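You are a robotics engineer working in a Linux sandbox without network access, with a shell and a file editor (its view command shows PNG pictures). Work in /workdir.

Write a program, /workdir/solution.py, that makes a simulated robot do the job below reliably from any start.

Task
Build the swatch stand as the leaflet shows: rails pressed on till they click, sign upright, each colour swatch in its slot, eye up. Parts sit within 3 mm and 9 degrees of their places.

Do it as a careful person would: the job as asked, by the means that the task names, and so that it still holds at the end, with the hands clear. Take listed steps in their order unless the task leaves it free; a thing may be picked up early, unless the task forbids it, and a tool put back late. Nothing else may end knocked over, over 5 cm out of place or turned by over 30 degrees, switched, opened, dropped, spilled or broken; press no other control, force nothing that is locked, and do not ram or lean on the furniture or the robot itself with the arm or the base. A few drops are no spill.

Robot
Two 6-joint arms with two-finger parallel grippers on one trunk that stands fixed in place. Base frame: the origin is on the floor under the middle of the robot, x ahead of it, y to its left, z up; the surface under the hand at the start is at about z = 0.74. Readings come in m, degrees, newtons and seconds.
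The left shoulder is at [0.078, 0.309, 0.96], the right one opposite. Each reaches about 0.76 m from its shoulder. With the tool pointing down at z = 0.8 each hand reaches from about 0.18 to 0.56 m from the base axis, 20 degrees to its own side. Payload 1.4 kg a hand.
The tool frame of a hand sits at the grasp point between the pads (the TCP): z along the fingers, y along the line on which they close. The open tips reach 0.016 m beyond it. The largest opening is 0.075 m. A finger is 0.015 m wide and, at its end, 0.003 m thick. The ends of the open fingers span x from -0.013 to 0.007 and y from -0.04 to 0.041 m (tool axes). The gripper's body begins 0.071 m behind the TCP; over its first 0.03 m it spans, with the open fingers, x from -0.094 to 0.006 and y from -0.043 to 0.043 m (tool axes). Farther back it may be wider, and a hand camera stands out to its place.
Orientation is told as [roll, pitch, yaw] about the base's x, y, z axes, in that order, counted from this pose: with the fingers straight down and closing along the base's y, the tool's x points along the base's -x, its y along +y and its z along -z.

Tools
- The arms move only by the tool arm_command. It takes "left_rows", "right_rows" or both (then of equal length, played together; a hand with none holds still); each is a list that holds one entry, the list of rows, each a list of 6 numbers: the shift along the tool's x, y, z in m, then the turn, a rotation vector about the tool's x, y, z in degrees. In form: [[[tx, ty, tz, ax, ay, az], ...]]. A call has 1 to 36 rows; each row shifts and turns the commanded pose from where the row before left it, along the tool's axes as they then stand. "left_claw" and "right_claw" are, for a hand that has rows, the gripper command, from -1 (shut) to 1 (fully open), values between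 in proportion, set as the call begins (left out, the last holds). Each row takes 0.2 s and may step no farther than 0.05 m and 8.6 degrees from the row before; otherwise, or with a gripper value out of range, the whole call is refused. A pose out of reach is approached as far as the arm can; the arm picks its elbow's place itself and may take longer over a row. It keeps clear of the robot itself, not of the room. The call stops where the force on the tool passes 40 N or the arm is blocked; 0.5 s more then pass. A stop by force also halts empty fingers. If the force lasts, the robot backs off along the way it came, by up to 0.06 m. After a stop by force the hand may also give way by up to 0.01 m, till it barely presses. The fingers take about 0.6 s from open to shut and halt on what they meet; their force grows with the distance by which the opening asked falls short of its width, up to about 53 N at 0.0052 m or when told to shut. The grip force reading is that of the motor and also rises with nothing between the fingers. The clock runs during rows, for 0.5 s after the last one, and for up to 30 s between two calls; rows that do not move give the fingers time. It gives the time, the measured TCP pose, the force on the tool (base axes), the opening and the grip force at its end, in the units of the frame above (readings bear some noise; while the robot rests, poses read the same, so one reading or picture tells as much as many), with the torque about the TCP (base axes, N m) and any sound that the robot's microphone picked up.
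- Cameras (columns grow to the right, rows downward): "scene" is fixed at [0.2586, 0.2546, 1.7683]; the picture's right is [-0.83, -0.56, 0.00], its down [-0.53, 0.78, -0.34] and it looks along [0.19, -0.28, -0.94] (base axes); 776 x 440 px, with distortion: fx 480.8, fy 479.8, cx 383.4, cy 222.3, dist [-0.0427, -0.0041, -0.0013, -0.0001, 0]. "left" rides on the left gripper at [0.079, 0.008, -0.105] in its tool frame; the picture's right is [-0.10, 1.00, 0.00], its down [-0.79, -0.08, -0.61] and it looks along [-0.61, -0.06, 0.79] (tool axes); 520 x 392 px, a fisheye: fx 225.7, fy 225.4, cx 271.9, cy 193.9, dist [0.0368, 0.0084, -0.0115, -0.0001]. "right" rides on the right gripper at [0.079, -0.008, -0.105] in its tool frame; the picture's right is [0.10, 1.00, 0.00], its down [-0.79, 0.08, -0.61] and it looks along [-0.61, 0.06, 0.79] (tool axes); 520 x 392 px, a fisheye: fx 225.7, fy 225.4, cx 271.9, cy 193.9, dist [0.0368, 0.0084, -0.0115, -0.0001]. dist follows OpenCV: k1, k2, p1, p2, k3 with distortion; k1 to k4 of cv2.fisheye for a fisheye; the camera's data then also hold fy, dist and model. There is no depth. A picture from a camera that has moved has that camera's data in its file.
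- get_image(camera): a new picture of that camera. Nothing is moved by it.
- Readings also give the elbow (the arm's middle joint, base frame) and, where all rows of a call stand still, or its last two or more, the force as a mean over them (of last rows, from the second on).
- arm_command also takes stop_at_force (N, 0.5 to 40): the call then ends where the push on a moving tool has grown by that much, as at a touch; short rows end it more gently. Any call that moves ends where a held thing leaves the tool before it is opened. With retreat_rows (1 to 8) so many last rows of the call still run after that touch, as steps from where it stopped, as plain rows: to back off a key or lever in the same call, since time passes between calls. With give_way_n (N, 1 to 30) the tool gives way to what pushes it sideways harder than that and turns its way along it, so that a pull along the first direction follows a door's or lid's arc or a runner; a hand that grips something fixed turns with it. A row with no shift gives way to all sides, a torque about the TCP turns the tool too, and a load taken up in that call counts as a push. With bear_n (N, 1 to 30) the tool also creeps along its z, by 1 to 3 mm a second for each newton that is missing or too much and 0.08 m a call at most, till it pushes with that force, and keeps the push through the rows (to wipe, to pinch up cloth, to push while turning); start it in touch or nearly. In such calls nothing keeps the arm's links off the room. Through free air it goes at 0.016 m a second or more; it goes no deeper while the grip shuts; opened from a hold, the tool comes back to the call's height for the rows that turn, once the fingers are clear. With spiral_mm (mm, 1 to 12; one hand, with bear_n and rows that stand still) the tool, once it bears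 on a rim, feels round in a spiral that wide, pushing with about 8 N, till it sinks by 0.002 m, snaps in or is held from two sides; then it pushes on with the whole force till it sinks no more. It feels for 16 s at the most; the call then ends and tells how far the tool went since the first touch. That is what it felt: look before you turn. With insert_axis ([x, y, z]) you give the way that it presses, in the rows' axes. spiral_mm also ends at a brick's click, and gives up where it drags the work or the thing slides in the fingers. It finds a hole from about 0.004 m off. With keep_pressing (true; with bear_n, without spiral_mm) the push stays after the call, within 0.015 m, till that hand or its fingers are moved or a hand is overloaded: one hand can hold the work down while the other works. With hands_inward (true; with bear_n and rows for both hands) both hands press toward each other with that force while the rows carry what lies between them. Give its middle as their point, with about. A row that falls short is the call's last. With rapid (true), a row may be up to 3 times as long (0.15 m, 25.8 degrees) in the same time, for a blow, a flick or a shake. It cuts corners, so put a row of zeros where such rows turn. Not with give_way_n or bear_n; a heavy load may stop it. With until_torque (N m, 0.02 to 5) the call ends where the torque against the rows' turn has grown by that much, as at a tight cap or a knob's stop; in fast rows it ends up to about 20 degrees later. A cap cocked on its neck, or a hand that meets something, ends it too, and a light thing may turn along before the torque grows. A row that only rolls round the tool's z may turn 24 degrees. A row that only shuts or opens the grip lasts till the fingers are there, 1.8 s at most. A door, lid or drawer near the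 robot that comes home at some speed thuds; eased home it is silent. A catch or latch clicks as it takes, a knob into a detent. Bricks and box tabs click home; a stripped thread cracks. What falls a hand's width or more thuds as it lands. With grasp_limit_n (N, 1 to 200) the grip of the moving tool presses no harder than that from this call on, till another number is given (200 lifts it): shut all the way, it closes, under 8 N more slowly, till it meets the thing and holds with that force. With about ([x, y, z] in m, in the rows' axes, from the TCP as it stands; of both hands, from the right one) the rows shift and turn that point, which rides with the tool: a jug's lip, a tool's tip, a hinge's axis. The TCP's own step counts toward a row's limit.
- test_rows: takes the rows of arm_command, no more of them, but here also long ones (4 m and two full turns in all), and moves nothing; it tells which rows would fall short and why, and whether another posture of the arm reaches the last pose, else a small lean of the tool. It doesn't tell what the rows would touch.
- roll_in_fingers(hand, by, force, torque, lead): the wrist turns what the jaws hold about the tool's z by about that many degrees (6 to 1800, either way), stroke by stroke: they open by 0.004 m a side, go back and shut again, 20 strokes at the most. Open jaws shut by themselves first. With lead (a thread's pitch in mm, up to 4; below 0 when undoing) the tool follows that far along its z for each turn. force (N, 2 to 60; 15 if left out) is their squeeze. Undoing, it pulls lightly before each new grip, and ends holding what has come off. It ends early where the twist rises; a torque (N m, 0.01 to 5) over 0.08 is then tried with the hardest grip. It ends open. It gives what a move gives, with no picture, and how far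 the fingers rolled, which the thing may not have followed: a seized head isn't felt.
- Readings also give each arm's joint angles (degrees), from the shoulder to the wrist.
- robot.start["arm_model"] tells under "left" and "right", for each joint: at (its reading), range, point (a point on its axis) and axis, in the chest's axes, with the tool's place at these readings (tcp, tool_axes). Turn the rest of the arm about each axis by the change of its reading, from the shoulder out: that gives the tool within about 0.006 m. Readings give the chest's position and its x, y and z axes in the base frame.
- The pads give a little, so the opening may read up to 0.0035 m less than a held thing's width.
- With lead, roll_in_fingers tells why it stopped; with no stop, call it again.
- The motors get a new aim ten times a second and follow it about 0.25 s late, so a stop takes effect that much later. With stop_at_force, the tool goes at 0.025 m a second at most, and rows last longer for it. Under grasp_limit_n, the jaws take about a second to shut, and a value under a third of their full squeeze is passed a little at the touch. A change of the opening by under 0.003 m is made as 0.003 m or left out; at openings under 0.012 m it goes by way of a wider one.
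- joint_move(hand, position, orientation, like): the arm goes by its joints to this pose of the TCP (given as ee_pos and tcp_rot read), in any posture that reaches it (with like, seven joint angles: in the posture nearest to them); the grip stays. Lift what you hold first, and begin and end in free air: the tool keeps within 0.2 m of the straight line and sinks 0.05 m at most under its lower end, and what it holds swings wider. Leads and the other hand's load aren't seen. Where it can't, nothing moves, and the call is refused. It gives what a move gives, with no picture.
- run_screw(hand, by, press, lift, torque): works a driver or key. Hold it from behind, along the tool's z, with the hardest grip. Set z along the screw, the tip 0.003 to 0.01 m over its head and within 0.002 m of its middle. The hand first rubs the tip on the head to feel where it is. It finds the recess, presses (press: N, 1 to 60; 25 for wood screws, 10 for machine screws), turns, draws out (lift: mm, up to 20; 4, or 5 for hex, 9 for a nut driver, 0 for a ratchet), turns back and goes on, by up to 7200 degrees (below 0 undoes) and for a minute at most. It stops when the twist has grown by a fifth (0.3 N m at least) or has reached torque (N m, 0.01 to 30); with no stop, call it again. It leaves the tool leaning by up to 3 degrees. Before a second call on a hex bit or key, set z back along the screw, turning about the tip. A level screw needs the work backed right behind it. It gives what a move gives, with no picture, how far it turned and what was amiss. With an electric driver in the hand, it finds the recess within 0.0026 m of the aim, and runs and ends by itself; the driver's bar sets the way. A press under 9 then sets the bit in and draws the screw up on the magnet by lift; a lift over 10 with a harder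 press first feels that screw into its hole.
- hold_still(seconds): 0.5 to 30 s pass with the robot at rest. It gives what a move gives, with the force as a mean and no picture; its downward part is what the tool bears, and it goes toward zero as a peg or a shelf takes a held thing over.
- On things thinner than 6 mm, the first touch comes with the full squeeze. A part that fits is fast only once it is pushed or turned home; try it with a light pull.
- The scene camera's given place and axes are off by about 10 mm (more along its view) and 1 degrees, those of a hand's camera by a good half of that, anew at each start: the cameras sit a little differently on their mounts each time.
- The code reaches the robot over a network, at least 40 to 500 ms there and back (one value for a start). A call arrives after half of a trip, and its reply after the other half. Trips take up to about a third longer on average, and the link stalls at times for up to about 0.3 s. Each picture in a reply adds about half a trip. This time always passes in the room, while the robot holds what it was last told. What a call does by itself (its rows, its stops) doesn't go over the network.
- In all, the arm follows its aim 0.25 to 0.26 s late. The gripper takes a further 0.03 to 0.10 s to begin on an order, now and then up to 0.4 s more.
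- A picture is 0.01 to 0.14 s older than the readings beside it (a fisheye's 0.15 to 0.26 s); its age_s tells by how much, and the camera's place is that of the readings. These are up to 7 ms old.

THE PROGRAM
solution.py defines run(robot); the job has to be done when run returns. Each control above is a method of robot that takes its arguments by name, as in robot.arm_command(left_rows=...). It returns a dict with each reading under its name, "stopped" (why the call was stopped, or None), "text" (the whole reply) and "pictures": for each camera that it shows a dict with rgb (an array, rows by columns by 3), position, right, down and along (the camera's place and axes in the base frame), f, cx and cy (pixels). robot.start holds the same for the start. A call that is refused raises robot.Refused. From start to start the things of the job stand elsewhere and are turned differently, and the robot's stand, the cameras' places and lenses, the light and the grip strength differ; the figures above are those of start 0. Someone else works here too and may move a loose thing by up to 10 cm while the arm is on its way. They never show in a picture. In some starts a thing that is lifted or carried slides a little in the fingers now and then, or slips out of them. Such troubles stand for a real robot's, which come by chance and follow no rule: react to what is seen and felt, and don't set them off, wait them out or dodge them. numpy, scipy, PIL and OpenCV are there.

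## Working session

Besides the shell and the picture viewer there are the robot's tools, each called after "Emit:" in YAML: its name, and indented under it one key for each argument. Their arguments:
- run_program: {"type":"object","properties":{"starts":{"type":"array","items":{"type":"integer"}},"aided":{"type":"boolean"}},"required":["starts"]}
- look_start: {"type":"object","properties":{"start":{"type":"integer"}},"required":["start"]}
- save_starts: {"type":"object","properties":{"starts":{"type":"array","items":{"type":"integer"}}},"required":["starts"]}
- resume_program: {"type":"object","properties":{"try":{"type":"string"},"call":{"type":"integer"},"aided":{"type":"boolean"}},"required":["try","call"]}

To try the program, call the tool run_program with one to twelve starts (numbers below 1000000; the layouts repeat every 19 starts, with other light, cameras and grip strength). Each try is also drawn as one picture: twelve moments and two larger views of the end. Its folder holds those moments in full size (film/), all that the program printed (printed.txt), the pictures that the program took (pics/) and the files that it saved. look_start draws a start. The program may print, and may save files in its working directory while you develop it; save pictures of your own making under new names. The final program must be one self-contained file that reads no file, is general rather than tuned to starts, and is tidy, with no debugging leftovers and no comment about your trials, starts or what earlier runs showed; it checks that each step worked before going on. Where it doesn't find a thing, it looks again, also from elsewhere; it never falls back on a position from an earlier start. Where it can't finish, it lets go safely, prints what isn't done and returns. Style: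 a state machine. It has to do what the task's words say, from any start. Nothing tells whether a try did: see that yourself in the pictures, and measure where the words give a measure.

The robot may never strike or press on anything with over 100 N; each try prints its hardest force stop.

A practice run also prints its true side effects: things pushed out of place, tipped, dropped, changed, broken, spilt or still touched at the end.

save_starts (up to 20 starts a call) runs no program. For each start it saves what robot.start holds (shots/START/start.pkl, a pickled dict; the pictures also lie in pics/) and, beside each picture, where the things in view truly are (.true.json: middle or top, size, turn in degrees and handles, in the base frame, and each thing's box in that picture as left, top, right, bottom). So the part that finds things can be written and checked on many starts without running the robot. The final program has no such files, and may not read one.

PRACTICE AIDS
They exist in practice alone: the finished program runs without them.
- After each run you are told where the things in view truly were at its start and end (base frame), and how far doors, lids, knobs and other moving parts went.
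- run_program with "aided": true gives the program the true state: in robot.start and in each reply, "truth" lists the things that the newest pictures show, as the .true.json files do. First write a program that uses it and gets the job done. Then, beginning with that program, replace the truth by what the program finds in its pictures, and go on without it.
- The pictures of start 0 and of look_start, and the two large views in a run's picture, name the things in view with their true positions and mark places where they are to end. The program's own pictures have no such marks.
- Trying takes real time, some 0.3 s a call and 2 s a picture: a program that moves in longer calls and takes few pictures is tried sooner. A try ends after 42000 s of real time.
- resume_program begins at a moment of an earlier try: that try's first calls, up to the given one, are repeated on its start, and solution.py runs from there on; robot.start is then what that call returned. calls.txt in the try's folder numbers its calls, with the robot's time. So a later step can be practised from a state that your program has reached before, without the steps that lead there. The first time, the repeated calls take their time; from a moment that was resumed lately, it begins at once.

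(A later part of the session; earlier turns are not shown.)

View /workdir/v/g0.png

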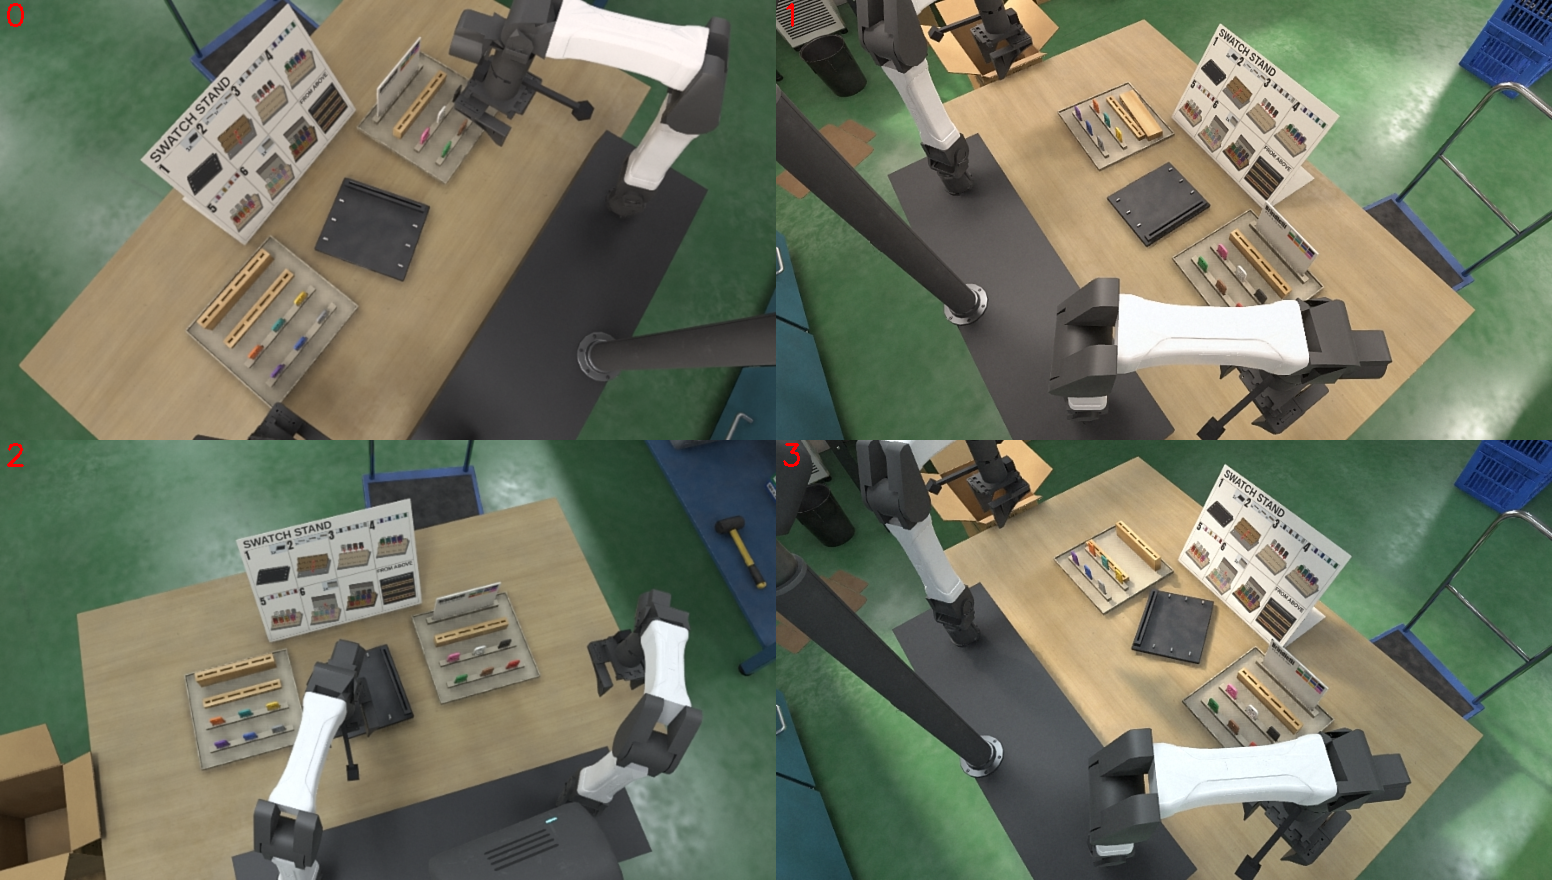

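View /workdir/v/g1.png

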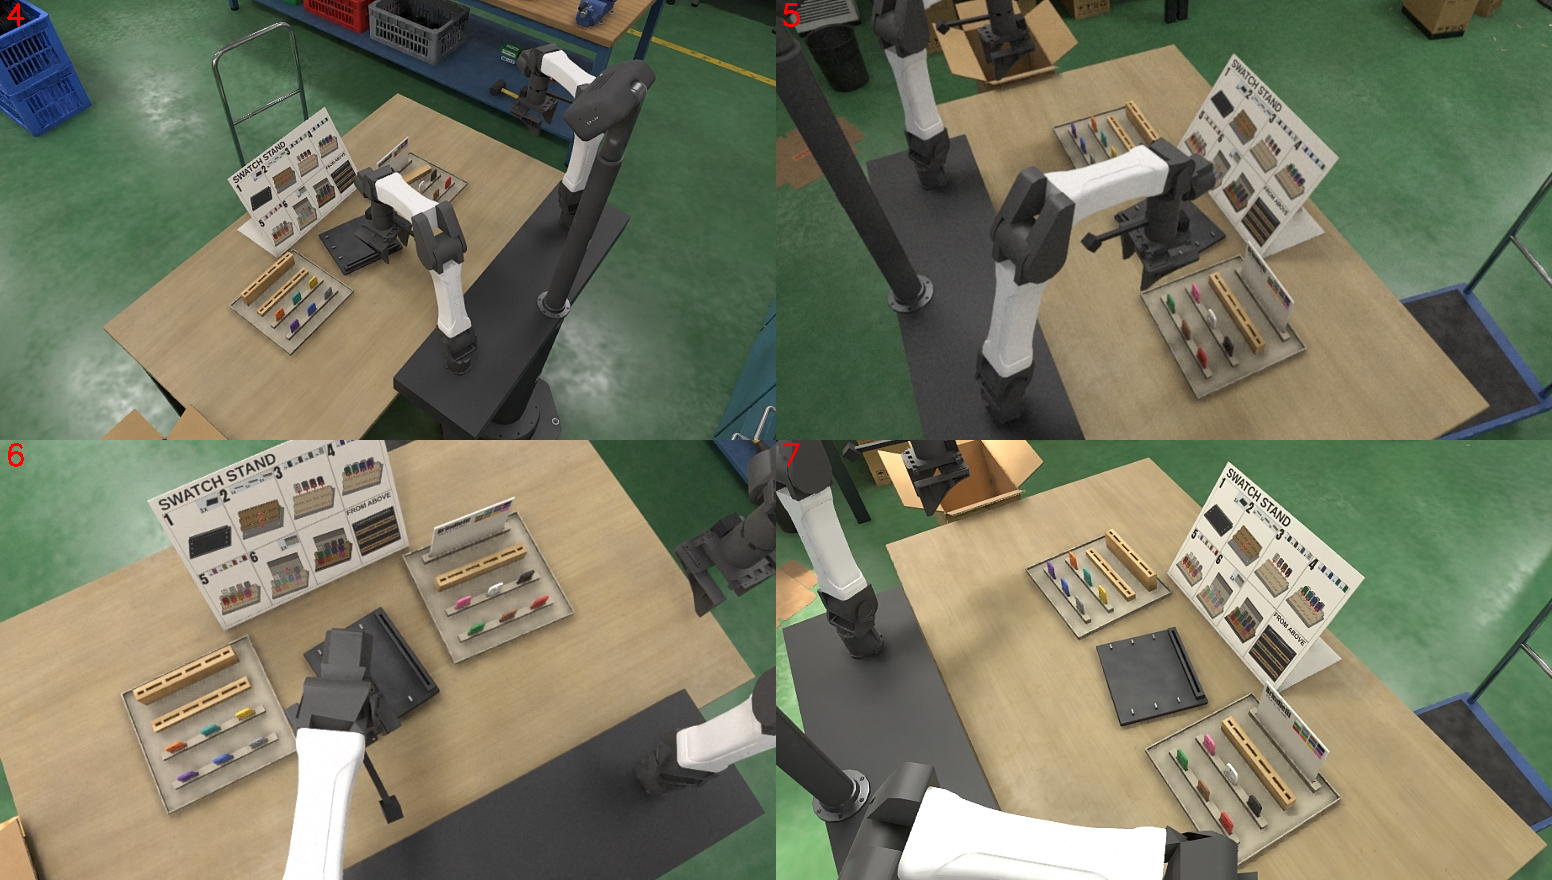

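View /workdir/v/g2.png

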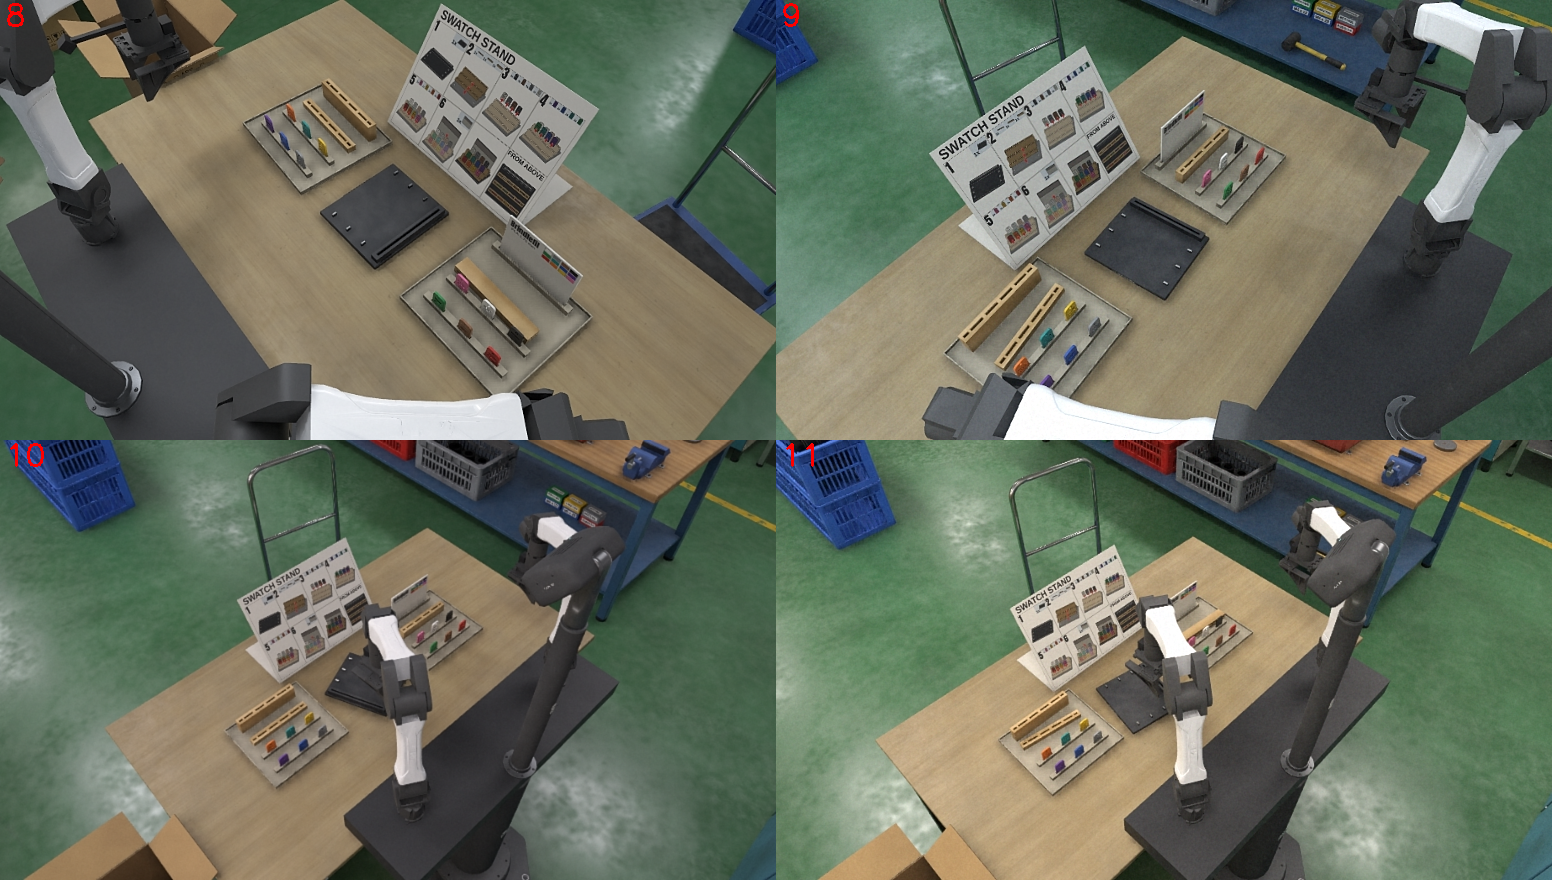

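View /workdir/v/g3.png

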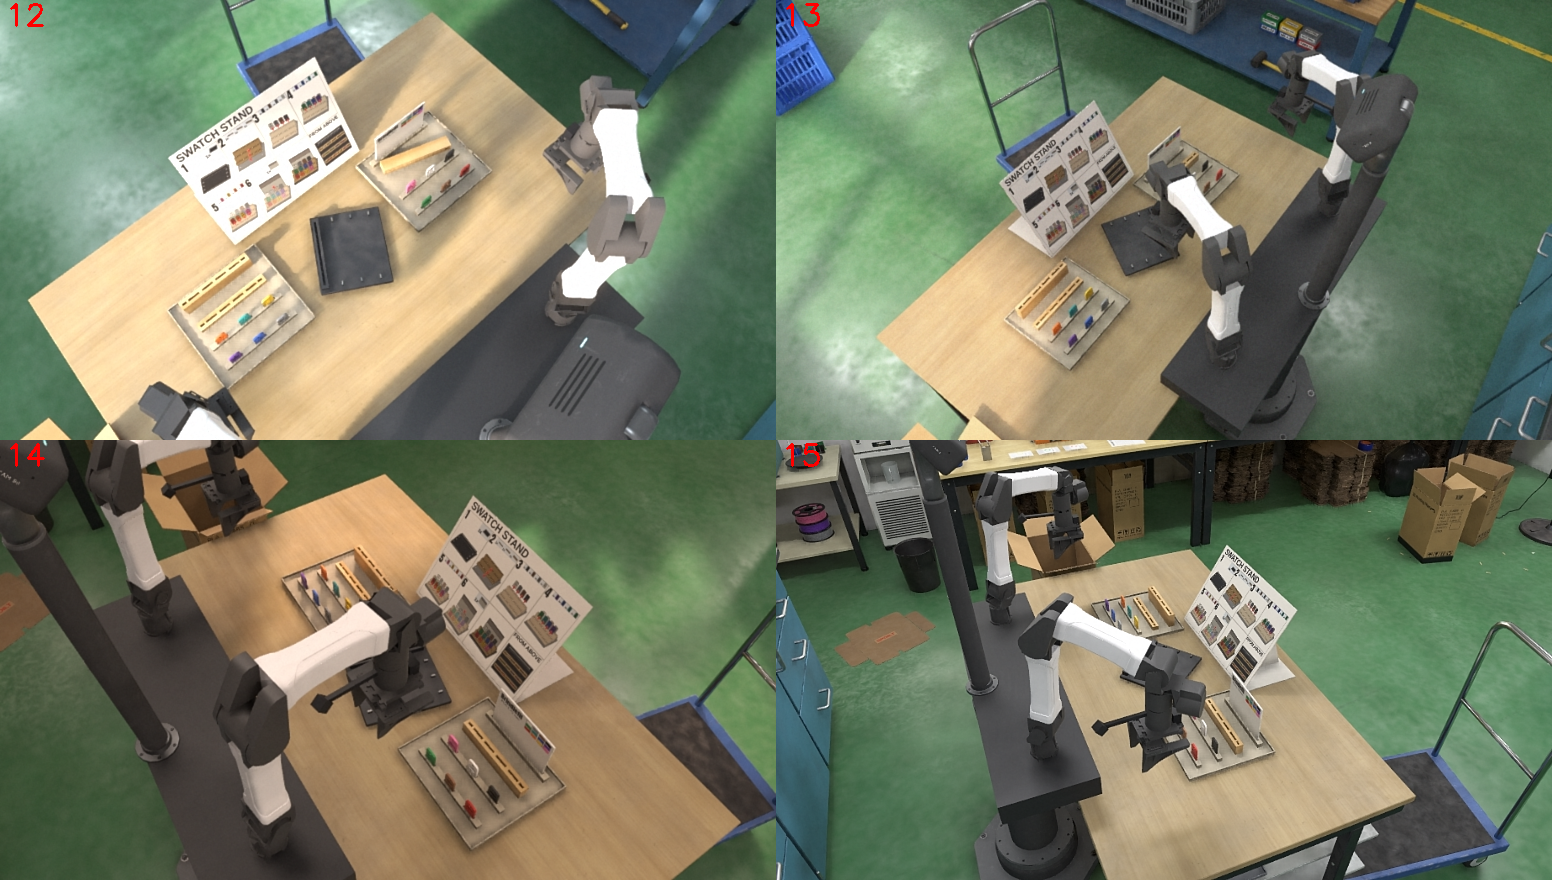

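View /workdir/v/g4.png

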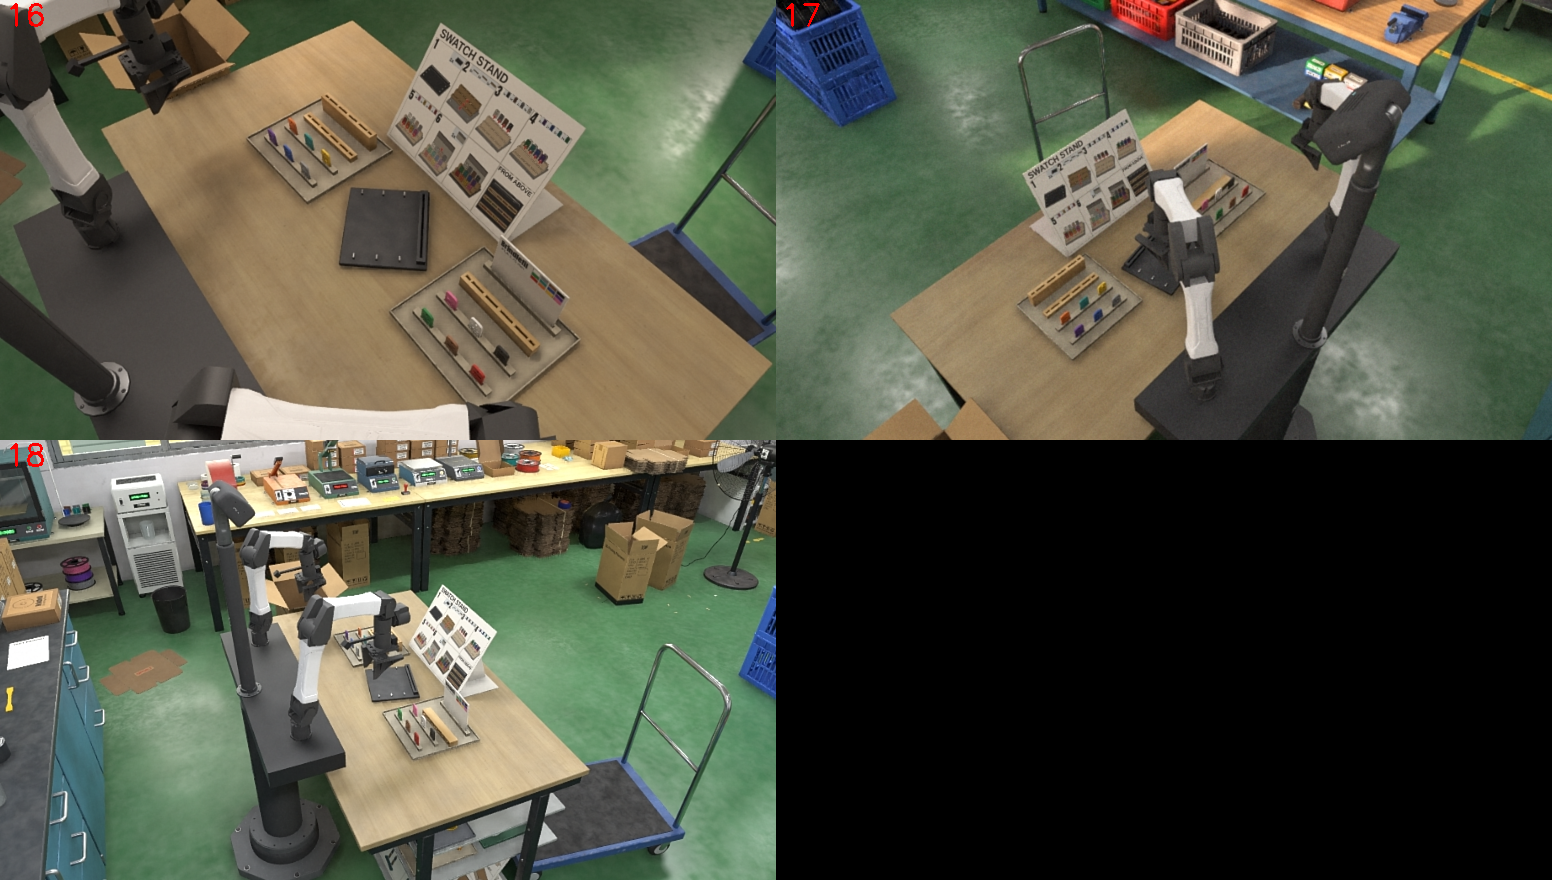

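```bash
cd /workdir && python3 - <<'E'
import json
for i in range(19):
    d={}
    for c in ['scene','left','right']:
        for x in json.load(open(f'/workdir/shots/{i}/pics/000_{c}.true.json'))['things']:
            d[(x['name'],tuple(x['centre']))]=x
    print(i)
    for k,x in d.items():
        if 'colour' not in k[0]: print('   ',{a:b for a,b in x.items() if a not in('box','size')})
    print('   ',[(k[1],x['yaw'],x['tilt']) for k,x in d.items() if 'colour' in k[0]][:3])
E
```

```text
0
    {'name': 'swatch stand plinth', 'centre': [0.468, 0.013, 0.753], 'yaw': -165.0, 'tilt': 0, 'foot_top_z': [0.74, 0.767]}
    {'name': 'header sign', 'centre': [0.62, -0.305, 0.808], 'yaw': -90.0, 'tilt': 0, 'foot_top_z': [0.744, 0.872]}
    {'name': 'low rail', 'centre': [0.56, 0.298, 0.752], 'yaw': -93.0, 'tilt': 0, 'foot_top_z': [0.744, 0.76]}
    {'name': 'middle rail', 'centre': [0.555, -0.305, 0.76], 'yaw': -90.0, 'tilt': 0, 'foot_top_z': [0.744, 0.776]}
    [((0.435, -0.375, 0.769), -90.0, 0), ((0.504, 0.371, 0.769), -93.0, 0), ((0.496, 0.232, 0.769), -93.0, 0)]
1
    {'name': 'swatch stand plinth', 'centre': [0.467, 0.039, 0.753], 'yaw': -179.0, 'tilt': 0, 'foot_top_z': [0.74, 0.767]}
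    {'name': 'header sign', 'centre': [0.621, -0.255, 0.808], 'yaw': -91.0, 'tilt': 0, 'foot_top_z': [0.744, 0.872]}
    {'name': 'low rail', 'centre': [0.563, 0.349, 0.752], 'yaw': -93.0, 'tilt': 0, 'foot_top_z': [0.744, 0.76]}
    {'name': 'middle rail', 'centre': [0.556, -0.253, 0.76], 'yaw': -91.0, 'tilt': 0, 'foot_top_z': [0.744, 0.776]}
    [((0.435, -0.321, 0.769), -91.0, 0), ((0.506, 0.422, 0.769), -93.0, 0), ((0.499, 0.282, 0.769), -93.0, 0)]
2
    {'name': 'swatch stand plinth', 'centre': [0.478, 0.052, 0.753], 'yaw': -177.0, 'tilt': 0, 'foot_top_z': [0.74, 0.767]}
    {'name': 'header sign', 'centre': [0.62, -0.255, 0.808], 'yaw': -90.0, 'tilt': 0, 'foot_top_z': [0.744, 0.872]}
    {'name': 'low rail', 'centre': [0.555, 0.355, 0.752], 'yaw': -90.0, 'tilt': 0, 'foot_top_z': [0.744, 0.76]}
    {'name': 'middle rail', 'centre': [0.555, -0.255, 0.76], 'yaw': -90.0, 'tilt': 0, 'foot_top_z': [0.744, 0.776]}
    [((0.435, -0.325, 0.769), -90.0, 0), ((0.495, 0.425, 0.769), -90.0, 0), ((0.495, 0.285, 0.769), -90.0, 0)]
3
    {'name': 'swatch stand plinth', 'centre': [0.523, 0.069, 0.753], 'yaw': 37.0, 'tilt': 0, 'foot_top_z': [0.74, 0.767]}
    {'name': 'header sign', 'centre': [0.62, -0.255, 0.808], 'yaw': -90.0, 'tilt': 0, 'foot_top_z': [0.744, 0.872]}
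    {'name': 'low rail', 'centre': [0.513, 0.376, 0.752], 'yaw': 90.0, 'tilt': 0, 'foot_top_z': [0.744, 0.76]}
    {'name': 'middle rail', 'centre': [0.555, -0.255, 0.76], 'yaw': -90.0, 'tilt': 0, 'foot_top_z': [0.744, 0.776]}
    [((0.435, -0.325, 0.769), -90.0, 0), ((0.495, 0.425, 0.769), -90.0, 0), ((0.495, 0.285, 0.769), -90.0, 0)]
4
    {'name': 'swatch stand plinth', 'centre': [0.569, 0.092, 0.753], 'yaw': 69.0, 'tilt': 0, 'foot_top_z': [0.74, 0.767]}
    {'name': 'header sign', 'centre': [0.67, -0.205, 0.808], 'yaw': -90.0, 'tilt': 0, 'foot_top_z': [0.744, 0.872]}
    {'name': 'low rail', 'centre': [0.623, 0.383, 0.752], 'yaw': -90.0, 'tilt': 0, 'foot_top_z': [0.744, 0.76]}
    {'name': 'middle rail', 'centre': [0.615, -0.215, 0.755], 'yaw': 77.0, 'tilt': 90, 'foot_top_z': [0.744, 0.766]}
    [((0.485, -0.275, 0.769), -90.0, 0), ((0.562, 0.453, 0.769), -90.0, 0), ((0.563, 0.313, 0.769), -90.0, 0)]
5
    {'name': 'swatch stand plinth', 'centre': [0.537, 0.028, 0.753], 'yaw': 101.0, 'tilt': 0, 'foot_top_z': [0.74, 0.767]}
    {'name': 'header sign', 'centre': [0.62, -0.255, 0.808], 'yaw': -90.0, 'tilt': 0, 'foot_top_z': [0.744, 0.872]}
    {'name': 'low rail', 'centre': [0.563, 0.363, 0.752], 'yaw': -89.0, 'tilt': 0, 'foot_top_z': [0.744, 0.76]}
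    {'name': 'middle rail', 'centre': [0.555, -0.255, 0.76], 'yaw': -90.0, 'tilt': 0, 'foot_top_z': [0.744, 0.776]}
    [((0.435, -0.325, 0.769), -90.0, 0), ((0.502, 0.432, 0.769), -89.0, 0), ((0.504, 0.292, 0.769), -89.0, 0)]
6
    {'name': 'swatch stand plinth', 'centre': [0.466, 0.036, 0.753], 'yaw': -174.0, 'tilt': 0, 'foot_top_z': [0.74, 0.767]}
    {'name': 'header sign', 'centre': [0.627, -0.267, 0.808], 'yaw': -93.0, 'tilt': 0, 'foot_top_z': [0.744, 0.872]}
    {'name': 'low rail', 'centre': [0.555, 0.355, 0.752], 'yaw': -90.0, 'tilt': 0, 'foot_top_z': [0.744, 0.76]}
    {'name': 'middle rail', 'centre': [0.562, -0.263, 0.76], 'yaw': -93.0, 'tilt': 0, 'foot_top_z': [0.744, 0.776]}
    [((0.438, -0.326, 0.769), -93.0, 0), ((0.495, 0.425, 0.769), -90.0, 0), ((0.495, 0.285, 0.769), -90.0, 0)]
7
    {'name': 'swatch stand plinth', 'centre': [0.542, 0.029, 0.753], 'yaw': -104.0, 'tilt': 0, 'foot_top_z': [0.74, 0.767]}
    {'name': 'header sign', 'centre': [0.67, -0.255, 0.808], 'yaw': -90.0, 'tilt': 0, 'foot_top_z': [0.744, 0.872]}
    {'name': 'low rail', 'centre': [0.609, 0.339, 0.752], 'yaw': -87.0, 'tilt': 0, 'foot_top_z': [0.744, 0.76]}
    {'name': 'middle rail', 'centre': [0.605, -0.255, 0.76], 'yaw': -90.0, 'tilt': 0, 'foot_top_z': [0.744, 0.776]}
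    [((0.485, -0.325, 0.769), -90.0, 0), ((0.545, 0.405, 0.769), -87.0, 0), ((0.553, 0.265, 0.769), -87.0, 0)]
8
    {'name': 'swatch stand plinth', 'centre': [0.547, 0.051, 0.753], 'yaw': -179.0, 'tilt': 0, 'foot_top_z': [0.74, 0.767]}
    {'name': 'header sign', 'centre': [0.67, -0.255, 0.808], 'yaw': -90.0, 'tilt': 0, 'foot_top_z': [0.744, 0.872]}
    {'name': 'low rail', 'centre': [0.608, 0.337, 0.752], 'yaw': -93.0, 'tilt': 0, 'foot_top_z': [0.744, 0.76]}
    {'name': 'middle rail', 'centre': [0.578, -0.245, 0.755], 'yaw': 88.0, 'tilt': 90, 'foot_top_z': [0.744, 0.766]}
    [((0.485, -0.325, 0.769), -90.0, 0), ((0.551, 0.41, 0.769), -93.0, 0), ((0.545, 0.27, 0.769), -93.0, 0)]
9
    {'name': 'swatch stand plinth', 'centre': [0.545, -0.062, 0.753], 'yaw': -175.0, 'tilt': 0, 'foot_top_z': [0.74, 0.767]}
    {'name': 'header sign', 'centre': [0.67, -0.355, 0.808], 'yaw': -90.0, 'tilt': 0, 'foot_top_z': [0.744, 0.872]}
    {'name': 'low rail', 'centre': [0.605, 0.23, 0.752], 'yaw': 99.0, 'tilt': 0, 'foot_top_z': [0.744, 0.76]}
    {'name': 'middle rail', 'centre': [0.605, -0.355, 0.76], 'yaw': -90.0, 'tilt': 0, 'foot_top_z': [0.744, 0.776]}
    [((0.485, -0.425, 0.769), -90.0, 0), ((0.548, 0.303, 0.769), -86.0, 0), ((0.557, 0.164, 0.769), -86.0, 0)]
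10
    {'name': 'swatch stand plinth', 'centre': [0.488, 0.06, 0.753], 'yaw': 24.0, 'tilt': 0, 'foot_top_z': [0.74, 0.767]}
    {'name': 'header sign', 'centre': [0.62, -0.255, 0.808], 'yaw': -90.0, 'tilt': 0, 'foot_top_z': [0.744, 0.872]}
    {'name': 'low rail', 'centre': [0.555, 0.355, 0.752], 'yaw': -90.0, 'tilt': 0, 'foot_top_z': [0.744, 0.76]}
    {'name': 'middle rail', 'centre': [0.555, -0.255, 0.76], 'yaw': -90.0, 'tilt': 0, 'foot_top_z': [0.744, 0.776]}
    [((0.435, -0.325, 0.769), -90.0, 0), ((0.495, 0.425, 0.769), -90.0, 0), ((0.495, 0.285, 0.769), -90.0, 0)]
11
    {'name': 'swatch stand plinth', 'centre': [0.47, 0.087, 0.753], 'yaw': 171.0, 'tilt': 0, 'foot_top_z': [0.74, 0.767]}
    {'name': 'header sign', 'centre': [0.62, -0.255, 0.808], 'yaw': -90.0, 'tilt': 0, 'foot_top_z': [0.744, 0.872]}
    {'name': 'low rail', 'centre': [0.563, 0.358, 0.752], 'yaw': 83.0, 'tilt': 0, 'foot_top_z': [0.744, 0.76]}
    {'name': 'middle rail', 'centre': [0.532, -0.276, 0.755], 'yaw': -94.0, 'tilt': 90, 'foot_top_z': [0.744, 0.766]}
    [((0.435, -0.325, 0.769), -90.0, 0), ((0.495, 0.425, 0.769), -90.0, 0), ((0.495, 0.285, 0.769), -90.0, 0)]
12
    {'name': 'swatch stand plinth', 'centre': [0.521, -0.056, 0.753], 'yaw': -30.0, 'tilt': 0, 'foot_top_z': [0.74, 0.767]}
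    {'name': 'header sign', 'centre': [0.67, -0.355, 0.808], 'yaw': -90.0, 'tilt': 0, 'foot_top_z': [0.744, 0.872]}
    {'name': 'low rail', 'centre': [0.605, 0.255, 0.752], 'yaw': -90.0, 'tilt': 0, 'foot_top_z': [0.744, 0.76]}
    {'name': 'middle rail', 'centre': [0.613, -0.364, 0.755], 'yaw': 73.0, 'tilt': 90, 'foot_top_z': [0.744, 0.766]}
    [((0.485, -0.425, 0.769), -90.0, 0), ((0.545, 0.325, 0.769), -90.0, 0), ((0.545, 0.185, 0.769), -90.0, 0)]
13
    {'name': 'swatch stand plinth', 'centre': [0.501, 0.082, 0.753], 'yaw': 151.0, 'tilt': 0, 'foot_top_z': [0.74, 0.767]}
    {'name': 'header sign', 'centre': [0.625, -0.217, 0.808], 'yaw': -93.0, 'tilt': 0, 'foot_top_z': [0.744, 0.872]}
    {'name': 'low rail', 'centre': [0.555, 0.405, 0.752], 'yaw': -90.0, 'tilt': 0, 'foot_top_z': [0.744, 0.76]}
    {'name': 'middle rail', 'centre': [0.56, -0.214, 0.76], 'yaw': -93.0, 'tilt': 0, 'foot_top_z': [0.744, 0.776]}
    [((0.436, -0.277, 0.769), -93.0, 0), ((0.495, 0.475, 0.769), -90.0, 0), ((0.495, 0.335, 0.769), -90.0, 0)]
14
    {'name': 'swatch stand plinth', 'centre': [0.487, -0.071, 0.753], 'yaw': -14.0, 'tilt': 0, 'foot_top_z': [0.74, 0.767]}
    {'name': 'header sign', 'centre': [0.62, -0.355, 0.808], 'yaw': -90.0, 'tilt': 0, 'foot_top_z': [0.744, 0.872]}
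    {'name': 'low rail', 'centre': [0.565, 0.252, 0.752], 'yaw': -92.0, 'tilt': 0, 'foot_top_z': [0.744, 0.76]}
    {'name': 'middle rail', 'centre': [0.555, -0.355, 0.76], 'yaw': -90.0, 'tilt': 0, 'foot_top_z': [0.744, 0.776]}
    [((0.435, -0.425, 0.769), -90.0, 0), ((0.507, 0.323, 0.769), -92.0, 0), ((0.503, 0.183, 0.769), -92.0, 0)]
15
    {'name': 'swatch stand plinth', 'centre': [0.496, 0.007, 0.753], 'yaw': 39.0, 'tilt': 0, 'foot_top_z': [0.74, 0.767]}
    {'name': 'header sign', 'centre': [0.62, -0.305, 0.808], 'yaw': -90.0, 'tilt': 0, 'foot_top_z': [0.744, 0.872]}
    {'name': 'low rail', 'centre': [0.555, 0.305, 0.752], 'yaw': -90.0, 'tilt': 0, 'foot_top_z': [0.744, 0.76]}
    {'name': 'middle rail', 'centre': [0.555, -0.305, 0.76], 'yaw': -90.0, 'tilt': 0, 'foot_top_z': [0.744, 0.776]}
    [((0.435, -0.375, 0.769), -90.0, 0), ((0.495, 0.375, 0.769), -90.0, 0), ((0.495, 0.235, 0.769), -90.0, 0)]
16
    {'name': 'swatch stand plinth', 'centre': [0.562, 0.046, 0.753], 'yaw': -132.0, 'tilt': 0, 'foot_top_z': [0.74, 0.767]}
    {'name': 'header sign', 'centre': [0.67, -0.255, 0.808], 'yaw': -90.0, 'tilt': 0, 'foot_top_z': [0.744, 0.872]}
    {'name': 'low rail', 'centre': [0.615, 0.352, 0.752], 'yaw': -87.0, 'tilt': 0, 'foot_top_z': [0.744, 0.76]}
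    {'name': 'middle rail', 'centre': [0.605, -0.255, 0.76], 'yaw': -90.0, 'tilt': 0, 'foot_top_z': [0.744, 0.776]}
    [((0.485, -0.325, 0.769), -90.0, 0), ((0.551, 0.419, 0.769), -87.0, 0), ((0.558, 0.279, 0.769), -87.0, 0)]
17
    {'name': 'swatch stand plinth', 'centre': [0.454, 0.006, 0.753], 'yaw': -80.0, 'tilt': 0, 'foot_top_z': [0.74, 0.767]}
    {'name': 'header sign', 'centre': [0.62, -0.305, 0.808], 'yaw': -90.0, 'tilt': 0, 'foot_top_z': [0.744, 0.872]}
    {'name': 'low rail', 'centre': [0.562, 0.295, 0.752], 'yaw': -91.0, 'tilt': 0, 'foot_top_z': [0.744, 0.76]}
    {'name': 'middle rail', 'centre': [0.524, -0.301, 0.755], 'yaw': 92.0, 'tilt': 90, 'foot_top_z': [0.744, 0.766]}
    [((0.435, -0.375, 0.769), -90.0, 0), ((0.504, 0.366, 0.769), -91.0, 0), ((0.501, 0.226, 0.769), -91.0, 0)]
18
    {'name': 'swatch stand plinth', 'centre': [0.496, -0.018, 0.753], 'yaw': -104.0, 'tilt': 0, 'foot_top_z': [0.74, 0.767]}
    {'name': 'header sign', 'centre': [0.62, -0.305, 0.808], 'yaw': -90.0, 'tilt': 0, 'foot_top_z': [0.744, 0.872]}
    {'name': 'low rail', 'centre': [0.561, 0.283, 0.752], 'yaw': -91.0, 'tilt': 0, 'foot_top_z': [0.744, 0.76]}
    {'name': 'middle rail', 'centre': [0.546, -0.331, 0.755], 'yaw': -88.0, 'tilt': 90, 'foot_top_z': [0.744, 0.766]}
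    [((0.435, -0.375, 0.769), -90.0, 0), ((0.502, 0.354, 0.769), -91.0, 0), ((0.5, 0.214, 0.769), -91.0, 0)]
```

Emit:
look_start:
  start: 1

```text
time_s: 0.0
left_ee_pos: [0.2665, 0.4549, 1.01]
left_tcp_rot: [1.1, 0.1, 0.1]
left_force: [0.6, 0.9, 0.4]
left_moment: [-0.01, 0.01, 0.0]
left_opening: 0.075
left_gripper_force: 0.0
left_joint angles: [-31.2, 4.7, 0.0, 93.0, 81.8, 91.0, -31.0]
left_elbow: [0.0959, 0.3209, 1.2231]
right_ee_pos: [0.2543, -0.4699, 1.0084]
right_tcp_rot: [-1.4, 0.2, 0.0]
right_force: [-1.1, 0.8, -0.2]
right_moment: [0.0, -0.03, 0.02]
right_opening: 0.075
right_gripper_force: 0.1
right_joint angles: [-34.8, 4.1, 0.0, 93.9, 81.4, 91.2, -34.8]
right_elbow: [0.0921, -0.3218, 1.223]
chest position: [0.0, -0.0002, 0.9601]
chest axes: [[1.0, 0.0, 0.0], [0.0, 1.0, 0.0], [0.0, 0.0, 1.0]]
pictures: runs/002_start1/pics/000_scene.png, runs/002_start1/pics/000_right.png, runs/002_start1/pics/000_left.png
```

View /workdir/runs/002_start1/pics/000_scene.png

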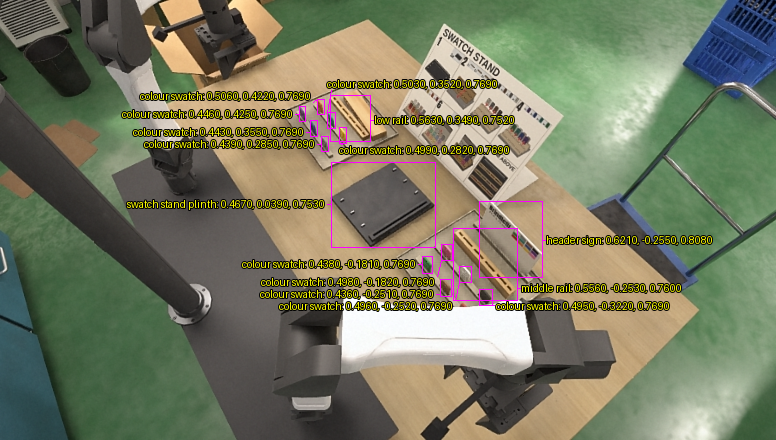

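```bash
cd /workdir && ls -R runs | head; cat shots/1/pics/000_left.true.json | head -c 1500; grep -l "high\|rail\"" shots/*/pics/*.true.json | wc -l; cat shots/*/pics/*.true.json | grep -o '"name": "[^"]*"' | sort | uniq -c
```

```text
runs:
002_start1

runs/002_start1:
pics

runs/002_start1/pics:
000_left.json
000_left.png
000_right.json
{"time_s": 0.0, "things": [{"name": "swatch stand plinth", "centre": [0.467, 0.039, 0.753], "size": [0.21, 0.184, 0.027], "yaw": -179.0, "tilt": 0, "foot_top_z": [0.74, 0.767], "box": [71, 154, 159, 232]}, {"name": "colour swatch", "centre": [0.435, -0.321, 0.769], "size": [0.03, 0.004, 0.05], "yaw": -91.0, "tilt": 0, "foot_top_z": [0.744, 0.794], "box": [28, 195, 39, 205]}, {"name": "colour swatch", "centre": [0.506, 0.422, 0.769], "size": [0.03, 0.004, 0.05], "yaw": -93.0, "tilt": 0, "foot_top_z": [0.744, 0.794], "box": [257, 204, 272, 218]}, {"name": "colour swatch", "centre": [0.499, 0.282, 0.769], "size": [0.03, 0.004, 0.05], "yaw": -93.0, "tilt": 0, "foot_top_z": [0.744, 0.794]}, {"name": "colour swatch", "centre": [0.498, -0.182, 0.769], "size": [0.03, 0.004, 0.05], "yaw": -91.0, "tilt": 0, "foot_top_z": [0.744, 0.794], "box": [59, 208, 72, 220]}, {"name": "colour swatch", "centre": [0.438, -0.181, 0.769], "size": [0.03, 0.004, 0.05], "yaw": -91.0, "tilt": 0, "foot_top_z": [0.744, 0.794], "box": [49, 193, 62, 204]}, {"name": "colour swatch", "centre": [0.503, 0.352, 0.769], "size": [0.03, 0.004, 0.05], "yaw": -93.0, "tilt": 0, "foot_top_z": [0.744, 0.794], "box": [223, 204, 241, 219]}, {"name": "colour swatch", "centre": [0.443, 0.355, 0.769], "size": [0.03, 0.004, 0.05], "yaw": -93.0, "tilt": 0, "foot_top_z": [0.744, 0.794], "box": [219, 181, 237, 195]}, {"name": "colour swatch", "centre": [0.446, 0.425, 0.769], "size": [0.03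, 0.004, 0.05], "yaw": -93.0, "tilt": 0, "f57
    684 "name": "colour swatch"
     57 "name": "header sign"
     57 "name": "low rail"
     57 "name": "middle rail"
     57 "name": "swatch stand plinth"
```

```bash
cd /workdir && cat > solution.py <<'E'
import numpy as np, pickle, time, os
from scipy.spatial.transform import Rotation as Rot
R0=np.diag([-1.,1,-1])
def rmat(rpy): return Rot.from_euler('xyz',rpy,degrees=True).as_matrix()@R0
def run(robot):
    print(os.getcwd(), [a for a in dir(robot) if not a.startswith('_')])
    log=[]
    last={'r':robot.start}
    cmd={h:(np.array(robot.start[h+'_ee_pos']),rmat(robot.start[h+'_tcp_rot'])) for h in('left','right')}
    def move(h,p,rpy,**kw):
        p=np.array(p,float);R=rmat(rpy);p0,Ra=cmd[h]
        rv=Rot.from_matrix(Ra.T@R).as_rotvec()
        n=int(max(1,np.ceil(np.linalg.norm(p-p0)/0.03),np.ceil(np.degrees(np.linalg.norm(rv))/7)))
        rows=[];Rc=Ra
        for i in range(n):
            rows.append([*(Rc.T@(p-p0)/n),*np.degrees(rv/n)]);Rc=Rc@Rot.from_rotvec(rv/n).as_matrix()
        t=time.time()
        r=robot.arm_command(**{h+'_rows':[[[float(x) for x in a] for a in rows]]},**kw)
        cmd[h]=(p,R)
        print('MOVE',h,p,rpy,'->',r[h+'_ee_pos'],r[h+'_tcp_rot'],r[h+'_force'],r['stopped'],list(r['pictures']),round(time.time()-t,2))
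        log.append(r);return r
    def pic(c):
        t=time.time();r=robot.get_image(camera=c);log.append(r);print('pic',c,round(time.time()-t,2));return r
    r=move('right',[0.3,-0.4,1.0],[0,0,0]);print(r['text']);print(r.keys())
    r=pic('scene');print(r['text']);print(r.keys())
    move('left',[0.45,0.1,1.0],[0,0,0]);pic('left')
    move('left',[0.55,0.1,0.95],[0,-30,0]);pic('left')
    move('left',[0.62,0.1,0.92],[0,-30,0]);pic('left')
    move('left',[0.62,-0.05,0.92],[0,-30,0]);pic('left')
    move('left',[0.47,0.01,0.90],[0,0,0]);pic('left')
    move('left',[0.47,0.01,0.83],[0,0,0]);pic('left')
    move('left',[0.47,0.01,0.90],[0,0,0])
    move('left',[0.52,0.3,0.90],[0,0,0]);pic('left')
    move('left',[0.58,0.3,0.85],[0,0,0]);pic('left')
    move('left',[0.44,0.305,0.85],[0,0,0]);pic('left')
    move('left',[0.44,0.305,0.815],[0,0,0]);pic('left')
    move('left',[0.44,0.305,0.9],[0,0,0])
    move('left',[0.44,0.305,0.9],[0,0,90]);pic('left')
    move('left',[0.44,0.305,0.9],[0,0,0])
    move('left',[0.44,0.305,0.9],[0,0,-90]);pic('left')
    move('right',[0.5,-0.3,0.95],[0,0,0]);pic('right')
    move('right',[0.55,-0.3,0.9],[0,0,0]);pic('right')
    pickle.dump(log,open('log.pkl','wb'))
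E
```

```text
(no output)
```

Emit:
run_program:
  starts: [0]
  aided: true

```text
start 0: the program ran to its end; ended at 41 s after 33 calls; force stops 0; side effects: none; picture: runs/003_start0/film.png
truly, at the start (base frame, m): swatch stand plinth middle [0.468, 0.013, 0.753], turned -165.0 degrees; colour swatch middle [0.435, -0.375, 0.769], turned -90.0 degrees; colour swatch middle [0.504, 0.371, 0.769], turned -93.0 degrees; colour swatch middle [0.496, 0.232, 0.769], turned -93.0 degrees; colour swatch middle [0.495, -0.235, 0.769], turned -90.0 degrees; colour swatch middle [0.435, -0.235, 0.769], turned -90.0 degrees; colour swatch middle [0.5, 0.302, 0.769], turned -93.0 degrees; colour swatch middle [0.44, 0.305, 0.769], turned -93.0 degrees; colour swatch middle [0.444, 0.375, 0.769], turned -93.0 degrees; colour swatch middle [0.495, -0.305, 0.769], turned -90.0 degrees; colour swatch middle [0.437, 0.235, 0.769], turned -93.0 degrees; colour swatch middle [0.435, -0.305, 0.769], turned -90.0 degrees; colour swatch middle [0.495, -0.375, 0.769], turned -90.0 degrees; header sign middle [0.62, -0.305, 0.808], turned -90.0 degrees; low rail middle [0.56, 0.298, 0.752], turned -93.0 degrees; middle rail middle [0.555, -0.305, 0.76], turned -90.0 degrees
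truly, at the end (base frame, m): swatch stand plinth middle [0.468, 0.013, 0.753], turned -165.0 degrees; colour swatch middle [0.435, -0.375, 0.769], turned -90.0 degrees; colour swatch middle [0.504, 0.371, 0.769], turned -93.0 degrees; colour swatch middle [0.496, 0.232, 0.769], turned -93.0 degrees; colour swatch middle [0.495, -0.235, 0.769], turned -90.0 degrees; colour swatch middle [0.435, -0.235, 0.769], turned -90.0 degrees; colour swatch middle [0.5, 0.302, 0.769], turned -93.0 degrees; colour swatch middle [0.44, 0.305, 0.769], turned -93.0 degrees; colour swatch middle [0.444, 0.375, 0.769], turned -93.0 degrees; colour swatch middle [0.495, -0.305, 0.769], turned -90.0 degrees; colour swatch middle [0.437, 0.235, 0.769], turned -93.0 degrees; colour swatch middle [0.435, -0.305, 0.769], turned -90.0 degrees; colour swatch middle [0.495, -0.375, 0.769], turned -90.0 degrees; header sign middle [0.62, -0.305, 0.808], turned -90.0 degrees; low rail middle [0.56, 0.298, 0.752], turned -93.0 degrees; middle rail middle [0.555, -0.305, 0.76], turned -90.0 degrees
int angles', 'left_elbow', 'right_ee_pos', 'right_tcp_rot', 'right_force', 'right_moment', 'right_opening', 'right_gripper_force', 'right_joint angles', 'right_elbow', "right joints allow a turn about the tool's z of", 'chest position', 'chest axes', 'truth', 'pictures'])
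pic scene 0.78
taken
dict_keys(['stopped', 'text', 'taken', 'truth', 'pictures'])
MOVE left [0.45 0.1  1.  ] [0, 0, 0] -> [0.4109, 0.179, 0.9915] [0.2, -0.6, -0.2] [-2.8, 1.3, -2.0] None [] 1.76
pic left 0.82
MOVE left [0.55 0.1  0.95] [0, -30, 0] -> [0.5099, 0.1754, 0.9363] [-0.2, -29.5, 0.4] [1.6, -1.2, 2.1] None [] 0.96
pic left 1.0
MOVE left [0.62 0.1  0.92] [0, -30, 0] -> [0.5787, 0.1767, 0.9093] [0.2, -30.5, 0.4] [-9.0, 2.2, -0.8] None [] 0.82
pic left 0.67
MOVE left [ 0.62 -0.05  0.92] [0, -30, 0] -> [0.5764, 0.0475, 0.901] [0.5, -28.9, -0.3] [3.1, -1.2, -0.9] None [] 1.2
pic left 0.72
MOVE left [0.47 0.01 0.9 ] [0, 0, 0] -> [0.4285, 0.1073, 0.8841] [0.5, 0.1, 0.0] [9.2, -5.5, 0.4] None [] 1.16
pic left 1.0
MOVE left [0.47 0.01 0.83] [0, 0, 0] -> [0.4304, 0.108, 0.8207] [0.3, -0.4, 0.1] [0.5, -0.6, 2.0] None [] 0.8
pic left 0.68
MOVE left [0.47 0.01 0.9 ] [0, 0, 0] -> [0.4301, 0.1083, 0.8816] [0.5, -0.1, 0.1] [-0.7, 0.0, -1.6] None [] 0.82
MOVE left [0.52 0.3  0.9 ] [0, 0, 0] -> [0.4785, 0.3955, 0.8897] [0.9, -0.5, 0.2] [-12.4, -2.7, -2.1] None [] 1.57
pic left 1.04
MOVE left [0.58 0.3  0.85] [0, 0, 0] -> [0.524, 0.3977, 0.8418] [0.6, 1.2, 0.0] [1.7, 0.5, -0.2] None [] 0.81
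pic left 0.76
MOVE left [0.44  0.305 0.85 ] [0, 0, 0] -> [0.3903, 0.4013, 0.8403] [1.1, -0.6, 0.1] [3.7, 1.0, -1.7] None [] 1.09
pic left 0.83
MOVE left [0.44  0.305 0.815] [0, 0, 0] -> [0.3901, 0.4009, 0.8114] [1.0, -0.3, 0.0] [-4.8, -1.3, 2.6] None [] 0.71
pic left 0.99
MOVE left [0.44  0.305 0.9  ] [0, 0, 0] -> [0.3884, 0.4021, 0.8906] [0.9, 0.2, 0.1] [5.8, 1.2, -1.0] None [] 0.83
MOVE left [0.44  0.305 0.9  ] [0, 0, 90] -> [0.3881, 0.3982, 0.894] [0.0, -0.1, 89.7] [-8.0, -2.6, -1.9] None [] 2.01
pic left 1.29
MOVE left [0.44  0.305 0.9  ] [0, 0, 0] -> [0.3893, 0.4, 0.8939] [0.3, -0.5, 0.3] [7.9, 1.9, 1.2] None [] 1.91
MOVE left [0.44  0.305 0.9  ] [0, 0, -90] -> [0.3889, 0.3995, 0.8929] [0.0, 0.0, -89.4] [-3.1, -1.1, -1.3] None [] 1.93
pic left 1.26
MOVE right [ 0.5  -0.3   0.95] [0, 0, 0] -> [0.4735, -0.314, 0.955] [0.0, -0.5, 0.0] [14.2, 0.4, 3.1] None [] 1.5
pic right 0.78
MOVE right [ 0.55 -0.3   0.9 ] [0, 0, 0] -> [0.4966, -0.3129, 0.9306] [0.0, -0.6, 0.2] [-5.8, -0.6, -1.7] None [] 0.78
pic right 0.77
```

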